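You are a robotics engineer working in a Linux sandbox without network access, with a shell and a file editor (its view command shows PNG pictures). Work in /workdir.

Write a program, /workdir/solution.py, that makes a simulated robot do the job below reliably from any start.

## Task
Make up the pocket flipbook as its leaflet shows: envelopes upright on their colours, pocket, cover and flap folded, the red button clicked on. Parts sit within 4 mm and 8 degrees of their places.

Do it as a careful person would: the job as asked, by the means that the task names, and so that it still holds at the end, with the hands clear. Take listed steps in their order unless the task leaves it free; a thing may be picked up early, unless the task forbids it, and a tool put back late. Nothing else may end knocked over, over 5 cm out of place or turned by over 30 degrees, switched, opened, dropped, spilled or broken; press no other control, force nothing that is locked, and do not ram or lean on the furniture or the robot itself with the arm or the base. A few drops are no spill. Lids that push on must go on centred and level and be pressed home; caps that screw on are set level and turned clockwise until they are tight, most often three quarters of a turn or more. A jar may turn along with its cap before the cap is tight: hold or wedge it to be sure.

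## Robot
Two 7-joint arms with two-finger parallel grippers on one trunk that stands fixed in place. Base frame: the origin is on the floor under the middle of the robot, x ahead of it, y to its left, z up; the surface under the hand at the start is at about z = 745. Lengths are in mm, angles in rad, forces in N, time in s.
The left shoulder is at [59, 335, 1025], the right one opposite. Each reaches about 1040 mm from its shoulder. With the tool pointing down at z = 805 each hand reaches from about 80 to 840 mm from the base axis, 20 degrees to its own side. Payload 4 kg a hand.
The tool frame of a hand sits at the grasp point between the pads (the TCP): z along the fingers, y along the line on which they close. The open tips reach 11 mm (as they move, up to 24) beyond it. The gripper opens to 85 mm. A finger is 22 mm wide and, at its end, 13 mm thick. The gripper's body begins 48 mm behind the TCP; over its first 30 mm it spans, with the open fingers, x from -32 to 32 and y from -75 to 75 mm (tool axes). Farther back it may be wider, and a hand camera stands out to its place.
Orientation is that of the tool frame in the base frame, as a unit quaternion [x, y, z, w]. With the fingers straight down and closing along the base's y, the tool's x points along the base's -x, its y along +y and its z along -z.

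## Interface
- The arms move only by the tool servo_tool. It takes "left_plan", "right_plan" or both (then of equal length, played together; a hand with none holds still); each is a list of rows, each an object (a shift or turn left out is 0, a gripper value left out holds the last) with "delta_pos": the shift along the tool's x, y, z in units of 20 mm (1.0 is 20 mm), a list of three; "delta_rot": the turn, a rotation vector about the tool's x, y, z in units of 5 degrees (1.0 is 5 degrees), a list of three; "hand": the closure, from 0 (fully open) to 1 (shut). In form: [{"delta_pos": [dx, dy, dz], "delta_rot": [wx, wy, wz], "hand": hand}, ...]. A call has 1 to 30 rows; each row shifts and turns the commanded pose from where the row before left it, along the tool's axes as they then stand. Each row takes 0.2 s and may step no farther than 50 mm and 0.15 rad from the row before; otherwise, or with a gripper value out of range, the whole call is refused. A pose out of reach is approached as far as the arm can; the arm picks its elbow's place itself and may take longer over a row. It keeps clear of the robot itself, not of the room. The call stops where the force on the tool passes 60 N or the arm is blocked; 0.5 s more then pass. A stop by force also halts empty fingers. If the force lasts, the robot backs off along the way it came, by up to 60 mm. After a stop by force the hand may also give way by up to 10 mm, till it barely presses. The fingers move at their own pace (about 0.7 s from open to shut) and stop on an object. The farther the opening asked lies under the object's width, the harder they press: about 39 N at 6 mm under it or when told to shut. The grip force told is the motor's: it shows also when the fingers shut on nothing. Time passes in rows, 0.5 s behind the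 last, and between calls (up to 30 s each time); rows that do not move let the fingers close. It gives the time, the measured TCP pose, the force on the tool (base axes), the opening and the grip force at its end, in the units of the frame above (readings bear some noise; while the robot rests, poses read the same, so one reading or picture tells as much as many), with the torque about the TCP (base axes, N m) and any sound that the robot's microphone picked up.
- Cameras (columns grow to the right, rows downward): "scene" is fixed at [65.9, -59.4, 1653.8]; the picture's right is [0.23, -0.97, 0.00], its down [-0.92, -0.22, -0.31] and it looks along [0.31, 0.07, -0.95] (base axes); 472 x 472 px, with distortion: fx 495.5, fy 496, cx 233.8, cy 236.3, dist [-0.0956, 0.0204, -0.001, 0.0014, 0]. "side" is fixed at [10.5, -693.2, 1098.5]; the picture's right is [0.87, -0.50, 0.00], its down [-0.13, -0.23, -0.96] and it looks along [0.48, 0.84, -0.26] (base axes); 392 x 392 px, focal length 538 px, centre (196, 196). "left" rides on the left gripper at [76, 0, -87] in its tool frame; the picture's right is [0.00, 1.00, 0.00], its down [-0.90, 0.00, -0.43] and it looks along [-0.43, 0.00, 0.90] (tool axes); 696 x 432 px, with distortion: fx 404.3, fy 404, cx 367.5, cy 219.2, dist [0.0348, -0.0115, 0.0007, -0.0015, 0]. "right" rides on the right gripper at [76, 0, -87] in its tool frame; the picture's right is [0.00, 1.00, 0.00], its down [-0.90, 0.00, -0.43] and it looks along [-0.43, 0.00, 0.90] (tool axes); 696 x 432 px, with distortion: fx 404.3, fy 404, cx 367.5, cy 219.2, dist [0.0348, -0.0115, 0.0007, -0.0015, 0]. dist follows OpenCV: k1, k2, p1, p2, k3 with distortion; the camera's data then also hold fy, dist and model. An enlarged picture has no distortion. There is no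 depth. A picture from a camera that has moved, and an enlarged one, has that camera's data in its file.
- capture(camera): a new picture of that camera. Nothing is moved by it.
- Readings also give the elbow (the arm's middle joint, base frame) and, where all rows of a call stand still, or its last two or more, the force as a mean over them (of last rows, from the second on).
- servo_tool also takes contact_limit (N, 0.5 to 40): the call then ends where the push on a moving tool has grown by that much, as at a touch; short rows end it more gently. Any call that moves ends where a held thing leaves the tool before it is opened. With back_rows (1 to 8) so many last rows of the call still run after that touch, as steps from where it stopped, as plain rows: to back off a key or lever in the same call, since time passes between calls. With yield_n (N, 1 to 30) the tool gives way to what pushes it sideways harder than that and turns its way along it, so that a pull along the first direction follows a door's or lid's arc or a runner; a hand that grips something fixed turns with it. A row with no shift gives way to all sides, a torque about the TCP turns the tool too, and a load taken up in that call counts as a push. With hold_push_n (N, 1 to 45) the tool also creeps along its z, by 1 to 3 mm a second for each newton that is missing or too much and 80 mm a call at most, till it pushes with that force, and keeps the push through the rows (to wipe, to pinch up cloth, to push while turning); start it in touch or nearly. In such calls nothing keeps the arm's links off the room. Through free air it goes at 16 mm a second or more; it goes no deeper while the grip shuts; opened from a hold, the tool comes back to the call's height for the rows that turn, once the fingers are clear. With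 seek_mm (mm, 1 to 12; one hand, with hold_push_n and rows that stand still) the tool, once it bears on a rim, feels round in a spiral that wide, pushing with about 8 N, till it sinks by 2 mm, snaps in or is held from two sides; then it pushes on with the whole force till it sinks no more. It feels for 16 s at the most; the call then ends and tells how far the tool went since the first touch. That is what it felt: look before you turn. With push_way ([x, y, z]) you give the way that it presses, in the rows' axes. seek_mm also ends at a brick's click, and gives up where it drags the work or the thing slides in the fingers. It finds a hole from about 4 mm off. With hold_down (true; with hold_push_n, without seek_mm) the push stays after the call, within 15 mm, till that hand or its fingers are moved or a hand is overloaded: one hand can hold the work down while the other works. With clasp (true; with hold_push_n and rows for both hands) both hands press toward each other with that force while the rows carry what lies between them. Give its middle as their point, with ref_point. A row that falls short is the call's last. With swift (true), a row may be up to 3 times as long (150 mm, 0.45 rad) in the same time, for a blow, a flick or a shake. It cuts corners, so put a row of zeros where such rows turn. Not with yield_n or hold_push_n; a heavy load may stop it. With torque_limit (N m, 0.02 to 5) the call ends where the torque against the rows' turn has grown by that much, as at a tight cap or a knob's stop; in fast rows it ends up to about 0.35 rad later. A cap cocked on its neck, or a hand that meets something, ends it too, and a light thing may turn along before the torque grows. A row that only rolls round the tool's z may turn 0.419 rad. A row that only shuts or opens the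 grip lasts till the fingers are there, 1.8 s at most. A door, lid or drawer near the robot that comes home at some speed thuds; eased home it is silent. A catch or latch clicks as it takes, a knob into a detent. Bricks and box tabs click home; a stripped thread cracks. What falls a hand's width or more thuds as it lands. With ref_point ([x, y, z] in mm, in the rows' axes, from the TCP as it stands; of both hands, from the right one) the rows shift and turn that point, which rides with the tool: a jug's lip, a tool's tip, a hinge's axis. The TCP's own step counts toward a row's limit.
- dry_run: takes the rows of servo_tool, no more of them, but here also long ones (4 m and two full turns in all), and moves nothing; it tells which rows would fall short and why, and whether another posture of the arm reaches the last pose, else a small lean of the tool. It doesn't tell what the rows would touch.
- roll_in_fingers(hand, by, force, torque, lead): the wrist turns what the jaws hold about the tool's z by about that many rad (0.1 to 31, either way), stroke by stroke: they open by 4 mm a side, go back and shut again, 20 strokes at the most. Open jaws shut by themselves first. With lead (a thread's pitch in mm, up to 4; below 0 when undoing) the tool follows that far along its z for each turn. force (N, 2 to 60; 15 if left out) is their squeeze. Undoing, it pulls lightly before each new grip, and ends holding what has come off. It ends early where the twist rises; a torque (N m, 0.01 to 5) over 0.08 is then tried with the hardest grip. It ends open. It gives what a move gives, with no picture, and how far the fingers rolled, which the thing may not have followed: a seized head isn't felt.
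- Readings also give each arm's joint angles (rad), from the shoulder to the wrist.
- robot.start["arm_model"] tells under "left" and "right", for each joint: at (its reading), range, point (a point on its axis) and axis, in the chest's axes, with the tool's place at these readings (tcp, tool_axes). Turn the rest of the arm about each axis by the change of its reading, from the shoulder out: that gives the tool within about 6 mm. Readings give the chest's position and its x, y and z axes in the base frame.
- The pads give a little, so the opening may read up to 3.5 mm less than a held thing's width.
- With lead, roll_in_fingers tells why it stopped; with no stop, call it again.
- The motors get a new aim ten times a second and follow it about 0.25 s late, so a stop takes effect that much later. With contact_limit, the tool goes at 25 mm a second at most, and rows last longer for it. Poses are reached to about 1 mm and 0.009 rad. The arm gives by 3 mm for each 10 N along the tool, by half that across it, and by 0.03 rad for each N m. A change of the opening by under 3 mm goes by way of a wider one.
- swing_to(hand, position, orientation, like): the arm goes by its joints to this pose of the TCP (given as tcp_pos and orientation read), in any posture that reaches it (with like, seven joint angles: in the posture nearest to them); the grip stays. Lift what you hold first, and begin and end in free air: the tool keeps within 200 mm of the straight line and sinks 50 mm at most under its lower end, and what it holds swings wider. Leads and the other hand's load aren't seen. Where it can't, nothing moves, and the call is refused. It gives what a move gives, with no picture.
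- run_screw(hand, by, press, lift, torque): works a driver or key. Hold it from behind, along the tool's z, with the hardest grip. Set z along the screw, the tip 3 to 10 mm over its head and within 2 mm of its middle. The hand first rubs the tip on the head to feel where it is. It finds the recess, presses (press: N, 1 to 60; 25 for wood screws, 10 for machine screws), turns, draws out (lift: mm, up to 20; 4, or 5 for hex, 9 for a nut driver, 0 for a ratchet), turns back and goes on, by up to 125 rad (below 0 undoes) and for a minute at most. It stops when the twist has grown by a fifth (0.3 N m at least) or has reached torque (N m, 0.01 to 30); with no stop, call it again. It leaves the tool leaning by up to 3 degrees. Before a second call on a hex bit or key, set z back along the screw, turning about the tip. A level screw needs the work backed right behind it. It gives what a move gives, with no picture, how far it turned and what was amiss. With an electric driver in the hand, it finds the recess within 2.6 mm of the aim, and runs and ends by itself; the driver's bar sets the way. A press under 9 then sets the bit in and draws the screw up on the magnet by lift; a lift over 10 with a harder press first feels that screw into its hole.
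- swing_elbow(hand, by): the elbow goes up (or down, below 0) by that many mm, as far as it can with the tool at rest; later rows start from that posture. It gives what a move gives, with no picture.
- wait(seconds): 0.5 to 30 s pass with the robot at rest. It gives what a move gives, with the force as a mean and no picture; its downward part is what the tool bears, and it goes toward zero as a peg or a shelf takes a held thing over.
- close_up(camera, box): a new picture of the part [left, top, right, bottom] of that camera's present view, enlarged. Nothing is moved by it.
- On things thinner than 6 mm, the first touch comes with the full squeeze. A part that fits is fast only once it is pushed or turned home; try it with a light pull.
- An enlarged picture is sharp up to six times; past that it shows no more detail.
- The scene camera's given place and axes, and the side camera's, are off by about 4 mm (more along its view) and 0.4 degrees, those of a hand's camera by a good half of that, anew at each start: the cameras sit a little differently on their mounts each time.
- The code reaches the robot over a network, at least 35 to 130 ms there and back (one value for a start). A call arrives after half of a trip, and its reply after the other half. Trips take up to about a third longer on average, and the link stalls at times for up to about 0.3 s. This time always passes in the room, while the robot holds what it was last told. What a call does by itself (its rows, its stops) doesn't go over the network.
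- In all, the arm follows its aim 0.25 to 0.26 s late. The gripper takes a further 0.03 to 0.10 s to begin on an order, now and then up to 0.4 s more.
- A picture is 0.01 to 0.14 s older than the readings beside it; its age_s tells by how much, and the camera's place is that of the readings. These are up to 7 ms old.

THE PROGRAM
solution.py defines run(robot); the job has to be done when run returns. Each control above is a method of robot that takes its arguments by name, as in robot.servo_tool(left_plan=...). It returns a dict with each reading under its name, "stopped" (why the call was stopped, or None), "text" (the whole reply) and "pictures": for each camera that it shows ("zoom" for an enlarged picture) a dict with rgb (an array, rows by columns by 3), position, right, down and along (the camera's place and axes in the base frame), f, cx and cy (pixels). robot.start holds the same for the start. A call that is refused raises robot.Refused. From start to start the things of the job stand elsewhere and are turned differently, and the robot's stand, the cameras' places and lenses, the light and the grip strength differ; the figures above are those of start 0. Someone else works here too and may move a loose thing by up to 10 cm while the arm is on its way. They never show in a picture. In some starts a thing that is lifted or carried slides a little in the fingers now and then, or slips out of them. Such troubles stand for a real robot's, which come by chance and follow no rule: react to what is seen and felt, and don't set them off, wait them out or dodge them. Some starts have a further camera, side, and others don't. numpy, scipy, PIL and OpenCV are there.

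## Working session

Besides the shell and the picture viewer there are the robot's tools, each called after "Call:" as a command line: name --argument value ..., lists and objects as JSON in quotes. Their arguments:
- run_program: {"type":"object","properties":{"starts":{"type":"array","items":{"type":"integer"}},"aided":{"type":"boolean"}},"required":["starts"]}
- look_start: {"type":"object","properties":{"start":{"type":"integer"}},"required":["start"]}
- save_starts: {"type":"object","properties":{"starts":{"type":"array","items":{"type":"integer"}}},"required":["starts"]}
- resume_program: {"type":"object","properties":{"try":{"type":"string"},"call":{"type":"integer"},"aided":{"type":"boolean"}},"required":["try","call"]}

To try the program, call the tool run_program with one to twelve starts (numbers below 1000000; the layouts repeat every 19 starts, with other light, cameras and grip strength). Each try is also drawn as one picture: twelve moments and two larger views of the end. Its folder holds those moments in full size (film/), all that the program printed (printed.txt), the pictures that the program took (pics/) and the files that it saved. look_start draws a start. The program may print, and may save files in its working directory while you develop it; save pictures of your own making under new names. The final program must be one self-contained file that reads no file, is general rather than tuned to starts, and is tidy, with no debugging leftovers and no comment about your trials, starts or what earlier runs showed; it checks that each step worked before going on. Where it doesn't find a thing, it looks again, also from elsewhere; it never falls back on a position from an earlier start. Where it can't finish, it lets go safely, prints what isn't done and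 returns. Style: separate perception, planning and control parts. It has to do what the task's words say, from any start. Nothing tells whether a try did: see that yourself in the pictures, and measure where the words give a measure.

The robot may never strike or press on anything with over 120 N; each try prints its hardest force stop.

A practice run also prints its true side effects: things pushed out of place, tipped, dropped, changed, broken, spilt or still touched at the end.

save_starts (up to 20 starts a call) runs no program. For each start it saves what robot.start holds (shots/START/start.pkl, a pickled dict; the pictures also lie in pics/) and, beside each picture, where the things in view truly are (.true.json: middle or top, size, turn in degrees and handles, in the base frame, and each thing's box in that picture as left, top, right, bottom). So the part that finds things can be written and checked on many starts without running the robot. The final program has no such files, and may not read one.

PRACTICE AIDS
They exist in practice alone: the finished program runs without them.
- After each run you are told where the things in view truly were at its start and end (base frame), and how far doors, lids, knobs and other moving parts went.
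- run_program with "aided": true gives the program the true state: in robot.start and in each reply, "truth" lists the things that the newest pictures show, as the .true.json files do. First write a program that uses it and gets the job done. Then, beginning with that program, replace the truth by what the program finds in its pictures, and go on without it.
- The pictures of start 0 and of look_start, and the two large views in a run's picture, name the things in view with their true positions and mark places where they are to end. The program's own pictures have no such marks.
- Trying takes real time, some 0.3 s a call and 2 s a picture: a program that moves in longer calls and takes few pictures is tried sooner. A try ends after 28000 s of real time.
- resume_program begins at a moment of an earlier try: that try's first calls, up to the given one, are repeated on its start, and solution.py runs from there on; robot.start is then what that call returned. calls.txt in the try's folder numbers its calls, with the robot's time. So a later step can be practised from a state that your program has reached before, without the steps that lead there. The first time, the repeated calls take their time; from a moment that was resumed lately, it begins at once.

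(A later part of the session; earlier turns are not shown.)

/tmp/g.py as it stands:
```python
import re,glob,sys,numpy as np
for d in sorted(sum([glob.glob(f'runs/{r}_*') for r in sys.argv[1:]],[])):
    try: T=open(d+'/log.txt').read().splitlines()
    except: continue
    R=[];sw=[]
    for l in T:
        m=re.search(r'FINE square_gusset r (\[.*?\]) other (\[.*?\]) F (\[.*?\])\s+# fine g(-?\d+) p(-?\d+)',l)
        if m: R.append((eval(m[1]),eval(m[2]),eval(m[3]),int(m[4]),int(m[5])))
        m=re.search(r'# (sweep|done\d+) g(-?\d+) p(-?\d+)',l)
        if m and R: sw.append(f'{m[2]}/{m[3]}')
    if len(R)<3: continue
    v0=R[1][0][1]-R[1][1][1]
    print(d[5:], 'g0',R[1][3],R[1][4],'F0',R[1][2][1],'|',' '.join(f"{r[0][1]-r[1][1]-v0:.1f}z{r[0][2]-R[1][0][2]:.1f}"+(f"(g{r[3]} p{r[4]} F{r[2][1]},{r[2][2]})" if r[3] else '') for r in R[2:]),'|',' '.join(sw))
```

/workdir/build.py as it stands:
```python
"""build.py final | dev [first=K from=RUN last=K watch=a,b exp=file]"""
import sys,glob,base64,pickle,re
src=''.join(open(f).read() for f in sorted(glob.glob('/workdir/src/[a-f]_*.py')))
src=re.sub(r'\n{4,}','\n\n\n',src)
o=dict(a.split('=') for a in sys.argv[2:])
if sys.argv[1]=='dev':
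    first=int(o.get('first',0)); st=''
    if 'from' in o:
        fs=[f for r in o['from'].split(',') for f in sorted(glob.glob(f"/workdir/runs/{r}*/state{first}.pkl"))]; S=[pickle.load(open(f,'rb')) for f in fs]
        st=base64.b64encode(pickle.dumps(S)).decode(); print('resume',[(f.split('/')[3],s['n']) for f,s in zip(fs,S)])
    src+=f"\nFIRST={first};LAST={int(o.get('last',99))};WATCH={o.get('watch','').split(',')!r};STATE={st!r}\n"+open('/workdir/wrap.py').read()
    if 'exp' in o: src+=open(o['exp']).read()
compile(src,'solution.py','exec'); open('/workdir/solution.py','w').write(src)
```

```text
truly, parts that move: scored flipbook cover turns from 90 (shut) to 0 (open) degrees: 6.9 at the start, 6.5 to 6.9 on the way, 6.5 at the end; scored flipbook closure flap turns from 90 (shut) to 0 (open) degrees: 22 at the start, 22 to 22 on the way, 22 at the end; scored flipbook spine turns from 90 (shut) to 0 (open) degrees: -0 at the start, -0 to 0.6 on the way, 0.6 at the end; scored flipbook gusset turns from 90 (shut) to 0 (open) degrees: -0 at the start, -0 to 87.4 on the way, 84.2 at the end; scored flipbook wing turns from 90 (shut) to 0 (open) degrees: -0 at the start, -0 to 1.2 on the way, 1.2 at the end; scored flipbook pocket turns from 90 (shut) to 0 (open) degrees: 20 at the start, 12.8 to 96.9 on the way, 96.9 at the end

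start 29: the program ran to its end; ended at 265 s after 139 calls; force stops 0; side effects: folio pocket is still touched; picture: runs/121_start29/film.png
truly, at the start (base frame, mm): scored flipbook middle [428.0, 43.0, 755.0], turned -67.0 degrees; hook-backed envelope middle [527.0, 235.0, 759.0], turned -103.0 degrees; hook-backed envelope middle [409.0, -123.0, 759.0], turned -86.0 degrees; hook-backed envelope middle [495.0, -117.0, 759.0], turned -86.0 degrees; hook-backed envelope middle [443.0, 255.0, 759.0], turned -103.0 degrees; closure button middle [338.0, -78.0, 751.0], turned -162.0 degrees; envelope rest middle [452.0, -120.0, 751.0], turned 4.0 degrees; scored flipbook closure flap middle [455.0, -22.0, 752.0], turned to 22.0 degrees (shut 90.0, open 0.0); scored flipbook wing middle [447.0, -2.0, 746.0], turned to -0.0 degrees (shut 90.0, open 0.0); scored flipbook pocket middle [360.0, 3.0, 751.0], turned to 20.0 degrees (shut 90.0, open 0.0); scored flipbook cover middle [393.0, 129.0, 751.0], turned to 6.9 degrees (shut 90.0, open 0.0); envelope rest middle [485.0, 245.0, 751.0], turned -13.0 degrees; snowy roof middle [472.0, 348.0, 775.0], turned -90.0 degrees; scored flipbook gusset middle [371.0, 19.0, 746.0], turned to -0.0 degrees (shut 90.0, open 0.0); scored flipbook spine middle [410.0, 87.0, 746.0], turned to -0.0 degrees (shut 90.0, open 0.0); battery tea light middle [370.0, 355.0, 763.0], turned -90.0 degrees
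truly, at the end (base frame, mm): scored flipbook middle [429.0, 43.0, 755.0], turned -67.0 degrees; hook-backed envelope middle [527.0, 235.0, 759.0], turned -103.0 degrees; hook-backed envelope middle [409.0, -123.0, 759.0], turned -86.0 degrees; hook-backed envelope middle [495.0, -117.0, 759.0], turned -86.0 degrees; hook-backed envelope middle [400.0, 30.0, 748.0], turned -67.0 degrees; closure button middle [473.0, 156.0, 751.0], turned -163.0 degrees; scored flipbook pocket middle [392.0, 15.0, 750.0], turned to 87.9 degrees (shut 90.0, open 0.0); scored flipbook wing middle [448.0, -2.0, 746.0], turned to 1.1 degrees (shut 90.0, open 0.0); scored flipbook gusset middle [374.0, 20.0, 748.0], turned to 93.3 degrees (shut 90.0, open 0.0); scored flipbook closure flap middle [456.0, -22.0, 753.0], turned to 22.0 degrees (shut 90.0, open 0.0); scored flipbook spine middle [411.0, 87.0, 746.0], turned to 0.5 degrees (shut 90.0, open 0.0); envelope rest middle [452.0, -120.0, 751.0], turned 4.0 degrees; scored flipbook cover middle [393.0, 129.0, 751.0], turned to 6.8 degrees (shut 90.0, open 0.0); envelope rest middle [485.0, 245.0, 751.0], turned -13.0 degrees; pocket flipbook leaflet middle [707.0, 24.0, 878.0], turned -95.0 degrees; snowy roof middle [472.0, 348.0, 775.0], turned -90.0 degrees
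truly, parts that move: scored flipbook closure flap turns from 90 (shut) to 0 (open) degrees: 22 at the start, 22 to 22 on the way, 22 at the end; scored flipbook wing turns from 90 (shut) to 0 (open) degrees: -0 at the start, -0 to 1.1 on the way, 1.1 at the end; scored flipbook pocket turns from 90 (shut) to 0 (open) degrees: 20 at the start, 8.4 to 98.1 on the way, 87.9 at the end; scored flipbook cover turns from 90 (shut) to 0 (open) degrees: 6.9 at the start, 6.8 to 6.9 on the way, 6.8 at the end; scored flipbook gusset turns from 90 (shut) to 0 (open) degrees: -0 at the start, -0 to 93.3 on the way, 93.3 at the end; scored flipbook spine turns from 90 (shut) to 0 (open) degrees: -0 at the start, -0 to 0.6 on the way, 0.5 at the end

start 30: the program ran to its end; ended at 367 s after 141 calls; force stops 0; side effects: folio pocket is still touched; picture: runs/121_start30/film.png
truly, at the start (base frame, mm): scored flipbook middle [373.0, -65.0, 755.0], turned -92.0 degrees; hook-backed envelope middle [446.0, 160.0, 759.0], turned -91.0 degrees; hook-backed envelope middle [263.0, -203.0, 759.0], turned -93.0 degrees; hook-backed envelope middle [349.0, -208.0, 759.0], turned -93.0 degrees; hook-backed envelope middle [360.0, 162.0, 759.0], turned -91.0 degrees; closure button middle [480.0, 88.0, 751.0], turned -111.0 degrees; envelope rest middle [403.0, 161.0, 751.0], turned -1.0 degrees; pocket flipbook leaflet middle [658.0, 9.0, 878.0], turned -76.0 degrees; scored flipbook cover middle [375.0, 29.0, 751.0], turned to 6.9 degrees (shut 90.0, open 0.0); scored flipbook closure flap middle [370.0, -135.0, 752.0], turned to 22.0 degrees (shut 90.0, open 0.0); envelope rest middle [306.0, -206.0, 751.0], turned -3.0 degrees; scored flipbook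 wing middle [371.0, -113.0, 746.0], turned to -0.0 degrees (shut 90.0, open 0.0); scored flipbook spine middle [374.0, -17.0, 746.0], turned to -0.0 degrees (shut 90.0, open 0.0); tall fir half middle [531.0, 310.0, 797.0], turned -90.0 degrees; snowy roof middle [372.0, 298.0, 775.0], turned -90.0 degrees; window wall middle [469.0, 330.0, 780.0], turned -90.0 degrees
truly, at the end (base frame, mm): scored flipbook middle [376.0, -47.0, 755.0], turned -91.0 degrees; hook-backed envelope middle [446.0, 160.0, 759.0], turned -91.0 degrees; hook-backed envelope middle [263.0, -203.0, 759.0], turned -93.0 degrees; hook-backed envelope middle [349.0, -208.0, 759.0], turned -93.0 degrees; hook-backed envelope middle [346.0, -46.0, 748.0], turned -91.0 degrees; closure button middle [480.0, 88.0, 751.0], turned -111.0 degrees; scored flipbook pocket middle [331.0, -57.0, 750.0], turned to 91.6 degrees (shut 90.0, open 0.0); scored flipbook gusset middle [316.0, -45.0, 748.0], turned to 89.6 degrees (shut 90.0, open 0.0); scored flipbook wing middle [375.0, -95.0, 746.0], turned to 1.3 degrees (shut 90.0, open 0.0); scored flipbook closure flap middle [374.0, -117.0, 753.0], turned to 22.0 degrees (shut 90.0, open 0.0); scored flipbook spine middle [377.0, 1.0, 746.0], turned to 0.6 degrees (shut 90.0, open 0.0); scored flipbook cover middle [378.0, 47.0, 751.0], turned to 6.5 degrees (shut 90.0, open 0.0); envelope rest middle [306.0, -206.0, 751.0], turned -3.0 degrees; envelope rest middle [403.0, 161.0, 751.0], turned -1.0 degrees; pocket flipbook leaflet middle [658.0, 9.0, 878.0], turned -76.0 degrees; snowy roof middle [372.0, 298.0, 775.0], turned -90.0 degrees
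truly, parts that move: scored flipbook cover turns from 90 (shut) to 0 (open) degrees: 6.9 at the start, 6.5 to 6.9 on the way, 6.5 at the end; scored flipbook closure flap turns from 90 (shut) to 0 (open) degrees: 22 at the start, 22 to 22 on the way, 22 at the end; scored flipbook wing turns from 90 (shut) to 0 (open) degrees: -0 at the start, -0 to 1.3 on the way, 1.3 at the end; scored flipbook spine turns from 90 (shut) to 0 (open) degrees: -0 at the start, -0 to 0.6 on the way, 0.6 at the end; scored flipbook gusset turns from 90 (shut) to 0 (open) degrees: -0 at the start, -0 to 90.8 on the way, 89.6 at the end; scored flipbook pocket turns from 90 (shut) to 0 (open) degrees: 20 at the start, 8.6 to 99.1 on the way, 91.6 at the end

start 31: the program ran to its end; ended at 264 s after 132 calls; force stops 0; side effects: folio pocket is still touched; picture: runs/121_start31/film.png
truly, at the start (base frame, mm): scored flipbook middle [481.0, -29.0, 755.0], turned -109.0 degrees; hook-backed envelope middle [483.0, 156.0, 759.0], turned -87.0 degrees; hook-backed envelope middle [430.0, -257.0, 759.0], turned -76.0 degrees; hook-backed envelope middle [514.0, -235.0, 759.0], turned -76.0 degrees; hook-backed envelope middle [397.0, 151.0, 759.0], turned -87.0 degrees; closure button middle [338.0, 53.0, 751.0], turned -123.0 degrees; snowy roof middle [472.0, 248.0, 775.0], turned -90.0 degrees; window wall middle [569.0, 280.0, 780.0], turned -90.0 degrees; tall fir half middle [631.0, 260.0, 797.0], turned -90.0 degrees; envelope rest middle [440.0, 153.0, 751.0], turned 3.0 degrees; gable wall middle [631.0, 344.0, 806.0], turned -90.0 degrees; scored flipbook cover middle [511.0, 59.0, 751.0], turned to 6.9 degrees (shut 90.0, open 0.0); short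 fir half middle [569.0, 364.0, 785.0], turned -90.0 degrees; battery tea light middle [370.0, 255.0, 763.0], turned -90.0 degrees; scored flipbook spine middle [497.0, 16.0, 746.0], turned to -0.0 degrees (shut 90.0, open 0.0); scored flipbook gusset middle [422.0, -9.0, 746.0], turned to -0.0 degrees (shut 90.0, open 0.0)
truly, at the end (base frame, mm): scored flipbook middle [484.0, -31.0, 755.0], turned -109.0 degrees; hook-backed envelope middle [483.0, 156.0, 759.0], turned -87.0 degrees; hook-backed envelope middle [430.0, -257.0, 759.0], turned -76.0 degrees; hook-backed envelope middle [514.0, -235.0, 759.0], turned -76.0 degrees; hook-backed envelope middle [456.0, -20.0, 748.0], turned -109.0 degrees; closure button middle [590.0, 23.0, 751.0], turned -124.0 degrees; scored flipbook pocket middle [438.0, -27.0, 750.0], turned to 93.2 degrees (shut 90.0, open 0.0); scored flipbook wing middle [468.0, -77.0, 746.0], turned to 1.4 degrees (shut 90.0, open 0.0); scored flipbook gusset middle [427.0, -11.0, 748.0], turned to 87.9 degrees (shut 90.0, open 0.0); scored flipbook closure flap middle [461.0, -97.0, 753.0], turned to 22.0 degrees (shut 90.0, open 0.0); scored flipbook spine middle [499.0, 15.0, 746.0], turned to 0.5 degrees (shut 90.0, open 0.0); scored flipbook cover middle [514.0, 58.0, 751.0], turned to 6.9 degrees (shut 90.0, open 0.0); envelope rest middle [472.0, -246.0, 751.0], turned 14.0 degrees; envelope rest middle [440.0, 153.0, 751.0], turned 3.0 degrees; pocket flipbook leaflet middle [722.0, -27.0, 878.0], turned -99.0 degrees; snowy roof middle [472.0, 248.0, 775.0], turned -90.0 degrees
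truly, parts that move: scored flipbook cover turns from 90 (shut) to 0 (open) degrees: 6.9 at the start, 6.9 to 6.9 on the way, 6.9 at the end; scored flipbook spine turns from 90 (shut) to 0 (open) degrees: -0 at the start, -0 to 0.6 on the way, 0.5 at the end; scored flipbook gusset turns from 90 (shut) to 0 (open) degrees: -0 at the start, -0 to 90.7 on the way, 87.9 at the end; scored flipbook closure flap turns from 90 (shut) to 0 (open) degrees: 22 at the start, 22 to 22 on the way, 22 at the end; scored flipbook wing turns from 90 (shut) to 0 (open) degrees: -0 at the start, -0 to 1.4 on the way, 1.4 at the end; scored flipbook pocket turns from 90 (shut) to 0 (open) degrees: 20 at the start, 13 to 97.9 on the way, 93.2 at the end

start 33: the program ran to its end; ended at 285 s after 132 calls; force stops 0; side effects: folio pocket is still touched; picture: runs/121_start33/film.png
truly, at the start (base frame, mm): scored flipbook middle [382.0, -55.0, 755.0], turned -86.0 degrees; hook-backed envelope middle [420.0, 162.0, 759.0], turned -96.0 degrees; hook-backed envelope middle [269.0, -161.0, 759.0], turned -114.0 degrees; hook-backed envelope middle [347.0, -196.0, 759.0], turned -114.0 degrees; hook-backed envelope middle [335.0, 170.0, 759.0], turned -96.0 degrees; closure button middle [237.0, 56.0, 751.0], turned -135.0 degrees; envelope rest middle [377.0, 166.0, 751.0], turned -6.0 degrees; snowy roof middle [372.0, 298.0, 775.0], turned -90.0 degrees; scored flipbook closure flap middle [387.0, -125.0, 752.0], turned to 22.0 degrees (shut 90.0, open 0.0); window wall middle [469.0, 330.0, 780.0], turned -90.0 degrees; tall fir half middle [531.0, 310.0, 797.0], turned -90.0 degrees; scored flipbook wing middle [386.0, -103.0, 746.0], turned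 to -0.0 degrees (shut 90.0, open 0.0); envelope rest middle [308.0, -179.0, 751.0], turned -24.0 degrees; scored flipbook cover middle [376.0, 38.0, 751.0], turned to 6.9 degrees (shut 90.0, open 0.0); scored flipbook pocket middle [304.0, -72.0, 751.0], turned to 20.0 degrees (shut 90.0, open 0.0); gable wall middle [531.0, 394.0, 806.0], turned -90.0 degrees
truly, at the end (base frame, mm): scored flipbook middle [383.0, -53.0, 755.0], turned -86.0 degrees; hook-backed envelope middle [420.0, 162.0, 759.0], turned -96.0 degrees; hook-backed envelope middle [269.0, -161.0, 759.0], turned -114.0 degrees; hook-backed envelope middle [347.0, -196.0, 759.0], turned -114.0 degrees; hook-backed envelope middle [354.0, -55.0, 748.0], turned -86.0 degrees; closure button middle [237.0, 56.0, 751.0], turned -135.0 degrees; scored flipbook pocket middle [340.0, -67.0, 750.0], turned to 87.0 degrees (shut 90.0, open 0.0); scored flipbook wing middle [387.0, -101.0, 746.0], turned to 1.2 degrees (shut 90.0, open 0.0); scored flipbook gusset middle [324.0, -57.0, 748.0], turned to 94.1 degrees (shut 90.0, open 0.0); scored flipbook closure flap middle [388.0, -123.0, 753.0], turned to 22.0 degrees (shut 90.0, open 0.0); scored flipbook spine middle [380.0, -5.0, 746.0], turned to 0.5 degrees (shut 90.0, open 0.0); envelope rest middle [308.0, -179.0, 751.0], turned -24.0 degrees; scored flipbook cover middle [377.0, 40.0, 751.0], turned to 6.7 degrees (shut 90.0, open 0.0); envelope rest middle [377.0, 166.0, 751.0], turned -6.0 degrees; pocket flipbook leaflet middle [661.0, -1.0, 878.0], turned -102.0 degrees; snowy roof middle [372.0, 298.0, 775.0], turned -90.0 degrees
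truly, parts that move: scored flipbook closure flap turns from 90 (shut) to 0 (open) degrees: 22 at the start, 22 to 22 on the way, 22 at the end; scored flipbook wing turns from 90 (shut) to 0 (open) degrees: -0 at the start, -0 to 1.2 on the way, 1.2 at the end; scored flipbook cover turns from 90 (shut) to 0 (open) degrees: 6.9 at the start, 6.7 to 6.9 on the way, 6.7 at the end; scored flipbook pocket turns from 90 (shut) to 0 (open) degrees: 20 at the start, 6.8 to 97.2 on the way, 87 at the end; scored flipbook spine turns from 90 (shut) to 0 (open) degrees: -0 at the start, -0 to 0.6 on the way, 0.5 at the end; scored flipbook gusset turns from 90 (shut) to 0 (open) degrees: -0 at the start, -0 to 94.1 on the way, 94.1 at the end

start 35: the program ran to its end; ended at 257 s after 127 calls; force stops 0; side effects: folio pocket is still touched; picture: runs/121_start35/film.png
truly, at the start (base frame, mm): scored flipbook middle [429.0, -41.0, 755.0], turned -100.0 degrees; hook-backed envelope middle [398.0, 151.0, 759.0], turned -88.0 degrees; hook-backed envelope middle [331.0, -211.0, 759.0], turned -110.0 degrees; hook-backed envelope middle [412.0, -240.0, 759.0], turned -110.0 degrees; hook-backed envelope middle [312.0, 148.0, 759.0], turned -88.0 degrees; closure button middle [368.0, -125.0, 751.0], turned 73.0 degrees; window wall middle [519.0, 280.0, 780.0], turned -90.0 degrees; tall fir half middle [581.0, 260.0, 797.0], turned -90.0 degrees; pocket flipbook leaflet middle [629.0, -63.0, 878.0], turned -86.0 degrees; snowy roof middle [422.0, 248.0, 775.0], turned -90.0 degrees; gable wall middle [581.0, 344.0, 806.0], turned -90.0 degrees; envelope rest middle [371.0, -226.0, 751.0], turned -20.0 degrees; scored flipbook closure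 flap middle [417.0, -110.0, 752.0], turned to 22.0 degrees (shut 90.0, open 0.0); short fir half middle [519.0, 364.0, 785.0], turned -90.0 degrees; scored flipbook wing middle [420.0, -89.0, 746.0], turned to -0.0 degrees (shut 90.0, open 0.0); envelope rest middle [355.0, 150.0, 751.0], turned 2.0 degrees
truly, at the end (base frame, mm): scored flipbook middle [431.0, -42.0, 755.0], turned -100.0 degrees; hook-backed envelope middle [398.0, 151.0, 759.0], turned -88.0 degrees; hook-backed envelope middle [331.0, -211.0, 759.0], turned -110.0 degrees; hook-backed envelope middle [412.0, -240.0, 759.0], turned -110.0 degrees; hook-backed envelope middle [402.0, -38.0, 748.0], turned -100.0 degrees; closure button middle [360.0, 58.0, 751.0], turned 74.0 degrees; scored flipbook pocket middle [385.0, -46.0, 750.0], turned to 89.5 degrees (shut 90.0, open 0.0); scored flipbook gusset middle [372.0, -32.0, 748.0], turned to 91.6 degrees (shut 90.0, open 0.0); scored flipbook wing middle [423.0, -90.0, 746.0], turned to 1.2 degrees (shut 90.0, open 0.0); scored flipbook closure flap middle [419.0, -112.0, 753.0], turned to 22.0 degrees (shut 90.0, open 0.0); scored flipbook spine middle [439.0, 5.0, 746.0], turned to 0.5 degrees (shut 90.0, open 0.0); scored flipbook cover middle [447.0, 49.0, 751.0], turned to 6.8 degrees (shut 90.0, open 0.0); envelope rest middle [371.0, -226.0, 751.0], turned -20.0 degrees; pocket flipbook leaflet middle [629.0, -63.0, 878.0], turned -86.0 degrees; envelope rest middle [355.0, 150.0, 751.0], turned 2.0 degrees; snowy roof middle [422.0, 248.0, 775.0], turned -90.0 degrees
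truly, parts that move: scored flipbook closure flap turns from 90 (shut) to 0 (open) degrees: 22 at the start, 22 to 22 on the way, 22 at the end; scored flipbook wing turns from 90 (shut) to 0 (open) degrees: -0 at the start, -0 to 1.2 on the way, 1.2 at the end; scored flipbook spine turns from 90 (shut) to 0 (open) degrees: -0 at the start, -0 to 0.6 on the way, 0.5 at the end; scored flipbook cover turns from 90 (shut) to 0 (open) degrees: 6.9 at the start, 6.8 to 6.9 on the way, 6.8 at the end; scored flipbook gusset turns from 90 (shut) to 0 (open) degrees: -0 at the start, -0 to 95.9 on the way, 91.6 at the end; scored flipbook pocket turns from 90 (shut) to 0 (open) degrees: 20 at the start, 6.7 to 98 on the way, 89.5 at the end
```

```bash
cd /workdir; python /tmp/g.py 121; python /tmp/g2.py 121 | head -45; python /tmp/g2.py 114 115 118 121 | grep -E "^[0-9]|sd"
```

```text
121_start20 g0 7 99 F0 -7.1 | 0.0z0.7 0.6z1.5 1.5z3.0 2.7z3.6 3.0z3.8 3.4z3.8 4.1z3.8(g89 p15 F-4.4,-2.3) | 78/87 81/99 82/99 83/98
121_start21 g0 7 100 F0 -6.6 | 0.0z0.8 1.4z2.9 2.7z3.8 3.2z4.0 3.9z4.0(g87 p18 F-4.7,0.8) 4.3z3.7(g91 p13 F-4.1,-0.1) 4.5z3.6(g94 p9 F-3.0,-0.2) | 86/78 91/90 91/90 91/90
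121_start22 g0 8 98 F0 -6.3 | 0.1z0.8 0.3z1.6 1.2z3.1 2.7z3.7 3.0z3.8 3.0z3.9 3.5z4.2 3.7z4.0(g89 p16 F-2.9,-1.9) 4.0z3.8(g92 p12 F-4.0,-0.1) 4.3z3.8(g92 p10 F-4.0,-1.3) | 86/79 91/90 92/89 94/88
121_start23 g0 10 96 F0 -6.0 | 0.1z0.4 0.8z1.8 1.8z2.7 2.4z3.6 3.4z3.7 3.7z3.6(g81 p23 F-3.9,0.4) 3.9z3.6(g85 p18 F-3.5,-0.5) 4.2z3.4(g86 p16 F-3.4,-2.1) | 79/85 82/99 82/99 83/98
121_start25 g0 8 98 F0 -5.5 | 0.0z0.5 0.2z1.0 0.8z2.4 2.7z3.6 4.2z3.9 4.2z3.8(g89 p16 F-3.7,-0.2) 4.1z3.5(g91 p11 F-3.3,-1.4) 4.1z3.3(g91 p10 F-3.0,-1.7) 4.4z3.2(g91 p8 F-3.5,-1.5) | 86/79 90/91 91/90 95/86
121_start26 g0 9 97 F0 -5.8 | 0.3z0.5 1.2z2.3 2.4z3.0 2.9z3.2 3.0z3.3 3.5z3.9 3.8z3.7(g81 p24 F-4.5,-0.1) 3.9z3.4(g85 p18 F-5.2,0.8) 4.4z3.5(g89 p13 F-4.3,-0.6) 4.7z3.4(g94 p6 F-3.3,-1.9) | 88/75 93/88 93/88 94/87
121_start27 g0 10 96 F0 -6.3 | 0.2z0.3 0.8z1.6 2.1z3.0 2.9z3.7 3.7z3.8 3.9z3.9(g84 p19 F-3.1,-0.9) 3.7z3.8(g83 p19 F-4.2,0.8) 4.1z3.9(g87 p14 F-3.9,-0.9) 4.6z4.2(g87 p13 F-3.5,-1.6) | 81/84 84/97 84/97 84/97
121_start29 g0 8 98 F0 -6.8 | 0.0z0.7 0.1z1.0 0.6z1.6 2.2z3.3 3.2z4.2 3.4z4.0(g80 p25 F-4.0,0.3) 3.6z3.7(g82 p20 F-2.8,-1.1) 3.7z3.3(g85 p17 F-3.3,-0.5) 4.2z3.5(g92 p8 F-3.6,-2.4) | 84/81 89/92 90/92 93/88
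121_start30 g0 6 99 F0 -7.2 | 0.1z0.5 0.9z1.9 2.1z3.1 2.3z3.3 3.6z4.1 3.8z3.8(g77 p27 F-3.8,2.0) 3.6z3.7(g76 p26 F-3.7,0.8) 4.5z3.5(g87 p14 F-3.2,1.3) 4.6z3.4(g91 p9 F-2.5,-1.1) | 86/80 89/92 89/92 90/92
121_start31 g0 9 98 F0 -5.5 | 0.1z0.4 1.0z2.3 1.8z3.2 2.8z3.7 4.2z4.0 4.2z4.1(g90 p15 F-3.0,-0.9) 4.4z4.0(g91 p13 F-3.5,-1.5) | 83/82 88/93 88/93 88/93
121_start33 g0 9 97 F0 -6.8 | -0.1z0.9 0.3z1.8 1.6z3.4 2.1z3.7 2.9z3.9 3.4z4.0 3.8z4.0(g86 p17 F-4.1,-1.4) 3.8z3.9(g88 p14 F-2.3,-1.4) 4.0z3.7(g89 p12 F-2.7,-0.9) 4.1z3.5(g92 p7 F-3.0,-2.0) | 87/78 92/89 92/89 94/87
121_start35 g0 8 98 F0 -7.7 | 0.2z0.7 0.7z2.4 2.0z3.5 2.8z4.0 3.0z4.0 3.1z4.1 3.4z4.5 3.9z4.7(g87 p17 F-4.1,-1.5) 4.7z4.3(g96 p7 F-3.4,-0.8) | 86/78 90/91 90/91 92/90
12
g sd 2.74 (array([65.66,  5.82]), 2.96)
   tr1 (array([ 45.64,  10.67, -14.47]), 3.08)
   g0 (array([74.84,  5.39, -0.88]), 3.37)
   F0 (array([58.92,  5.61, -1.19]), 3.0)
   F1 (array([67.64,  5.57,  0.25]), 3.3)
   Fz (array([80.4 ,  3.05,  1.63]), 3.1)
   dz (array([66.43,  5.97, -0.39]), 3.46)
   dleft (array([66.54,  5.8 , -1.12]), 3.06)
   dleft0 (array([62.67,  6.82, -5.75]), 2.78)
   ntilt (array([65.22,  6.16, -0.33]), 3.28)
   z0 (array([ 87.1 ,   7.21, -10.9 ]), 3.01)
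   total (array([51.41,  5.92,  0.14]), 3.24)
2.4 ('dleft', 'dleft0', 'z0') [ 78.82   8.88   6.95  -8.27 -11.67]
2.81 ('dleft', 'dleft0') [57.61  7.44  4.36 -8.84]
2.93 ('dleft0', 'z0') [80.95  7.63 -3.93 -8.8 ]
2.95 ('Fz', 'dleft0') [72.75  4.88  1.08 -5.22]
3.05 ('F0', 'z0') [ 92.69   7.48   0.49 -12.31]
fin sd 4.33 (array([71.06,  4.33]), 5.14)
   tr1 (array([ 19.  ,  16.94, -37.65]), 4.65)
   g0 (array([79.52,  3.93, -0.81]), 5.92)
   F0 (array([73.08,  4.39,  0.36]), 5.52)
   F1 (array([88.07,  2.16,  2.18]), 5.68)
   Fz (array([82.3 ,  2.21,  1.24]), 5.53)
   dz (array([81.51,  6.38, -5.3 ]), 5.15)
   dleft (array([73.8 ,  4.26, -3.46]), 5.24)
   dleft0 (array([ 65.72,   6.11, -10.29]), 4.61)
   ntilt (array([73.6 ,  2.36,  1.93]), 5.01)
   z0 (array([ 97.99,   6.08, -13.68]), 5.75)
   total (array([184.53,   3.54,  -1.09]), 4.8)
4.53 ('g0', 'dz', 'z0') [126.73  12.78   1.97  -9.85 -28.81]
4.65 ('F0', 'dleft0', 'z0') [130.71   9.43   4.25  -9.82 -20.64]
4.69 ('dleft', 'dleft0') [ 59.67   6.86   5.21 -13.98]
4.71 ('dleft', 'ntilt', 'z0') [116.49   4.02   8.13   3.47 -24.04]
4.77 ('dz', 'z0') [120.12   9.37  -7.19 -17.71]
(array([-19.87,   1.2 ]), 3.34)
42
g sd 4.32 (array([45.81, 10.47]), 3.03)
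2.52 ('tr1', 'Fz', 'ntilt') [41.9  11.35 -8.37 -1.25 -0.63]
2.6 ('tr1', 'Fz') [37.08 12.14 -8.21 -1.2 ]
2.61 ('tr1', 'g0', 'Fz') [41.33 11.82 -6.63 -0.43 -1.48]
2.64 ('tr1', 'F1', 'Fz') [35.78 11.86 -8.19 -0.67 -1.28]
2.64 ('tr1', 'Fz', 'dleft') [38.28 12.01 -8.56 -1.37 -1.25]
fin sd 5.19 (array([43.09, 10.46]), 4.31)
3.76 ('Fz', 'dleft0', 'ntilt') [30.41 12.36 -2.75 -5.23  0.74]
3.79 ('tr1', 'Fz', 'dz') [43.86 12.29 -8.29 -2.01 -3.13]
3.8 ('tr1', 'Fz') [31.99 12.35 -8.41 -2.16]
3.81 ('tr1', 'Fz', 'dleft0') [33.3  12.11 -5.01 -2.56 -3.75]
3.82 ('Fz', 'dleft0') [36.32 11.36 -2.79 -4.88]
```

```bash
cd /workdir && python build.py final && cp solution.py old/cand_122.py && cp -r src old/src_122 && awk 'length>120' solution.py | wc -l && diff old/final_119.py solution.py
```

```text
0
911,912c911,913
< COVER_CENTRING, FLAP_CENTRING = (3.5, -2.3), (-5.8,)
< GUSSET_TRAVEL = 4.8
---
> COVER_CENTRING, FLAP_CENTRING = (3.5, -2.15), (-5.5,)
> GUSSET_TRAVEL = 4.75
> PAD_SHEAR = 0.2  # How much farther the gusset has come, in mm, for each newton with which the finger draws it up.
1908,1909c1909,1912
<         upright = reached() + GUSSET_TRAVEL
<         for lift in (2, 1.2, 0.7, 0.5, 0.5):
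---
>         start = reached()
>         right.press(7, inward, [2 * UP], step=1, lead=0)
>         upright = (start + reached()) / 2 + GUSSET_TRAVEL
>         for lift in (1.2, 0.7, 0.5, 0.5):
1913c1916
<             if (missing := upright - reached()) > 1.4:
---
>             if (missing := upright - reached()) > 1.6:
1915,1918c1918,1922
<         for _ in range(9):
<             if (missing := upright - reached()) > 0.3:
<                 tilt = turn(self.book.u, np.degrees(min(missing, 0.9) / tip_reach(0)))
<                 right.go((right.aim - 0.45 * inward, tilt @ right.aim_rot))
---
>         for attempt in range(12):
>             tilt = turn(self.book.u, min(1.1 + 0.1 * attempt, 1.5))
>             right.go((right.aim - 0.45 * inward, tilt @ right.aim_rot), rest=3)
>             if upright - reached() + PAD_SHEAR * right.force[2] < 0.25:
>                 return
```

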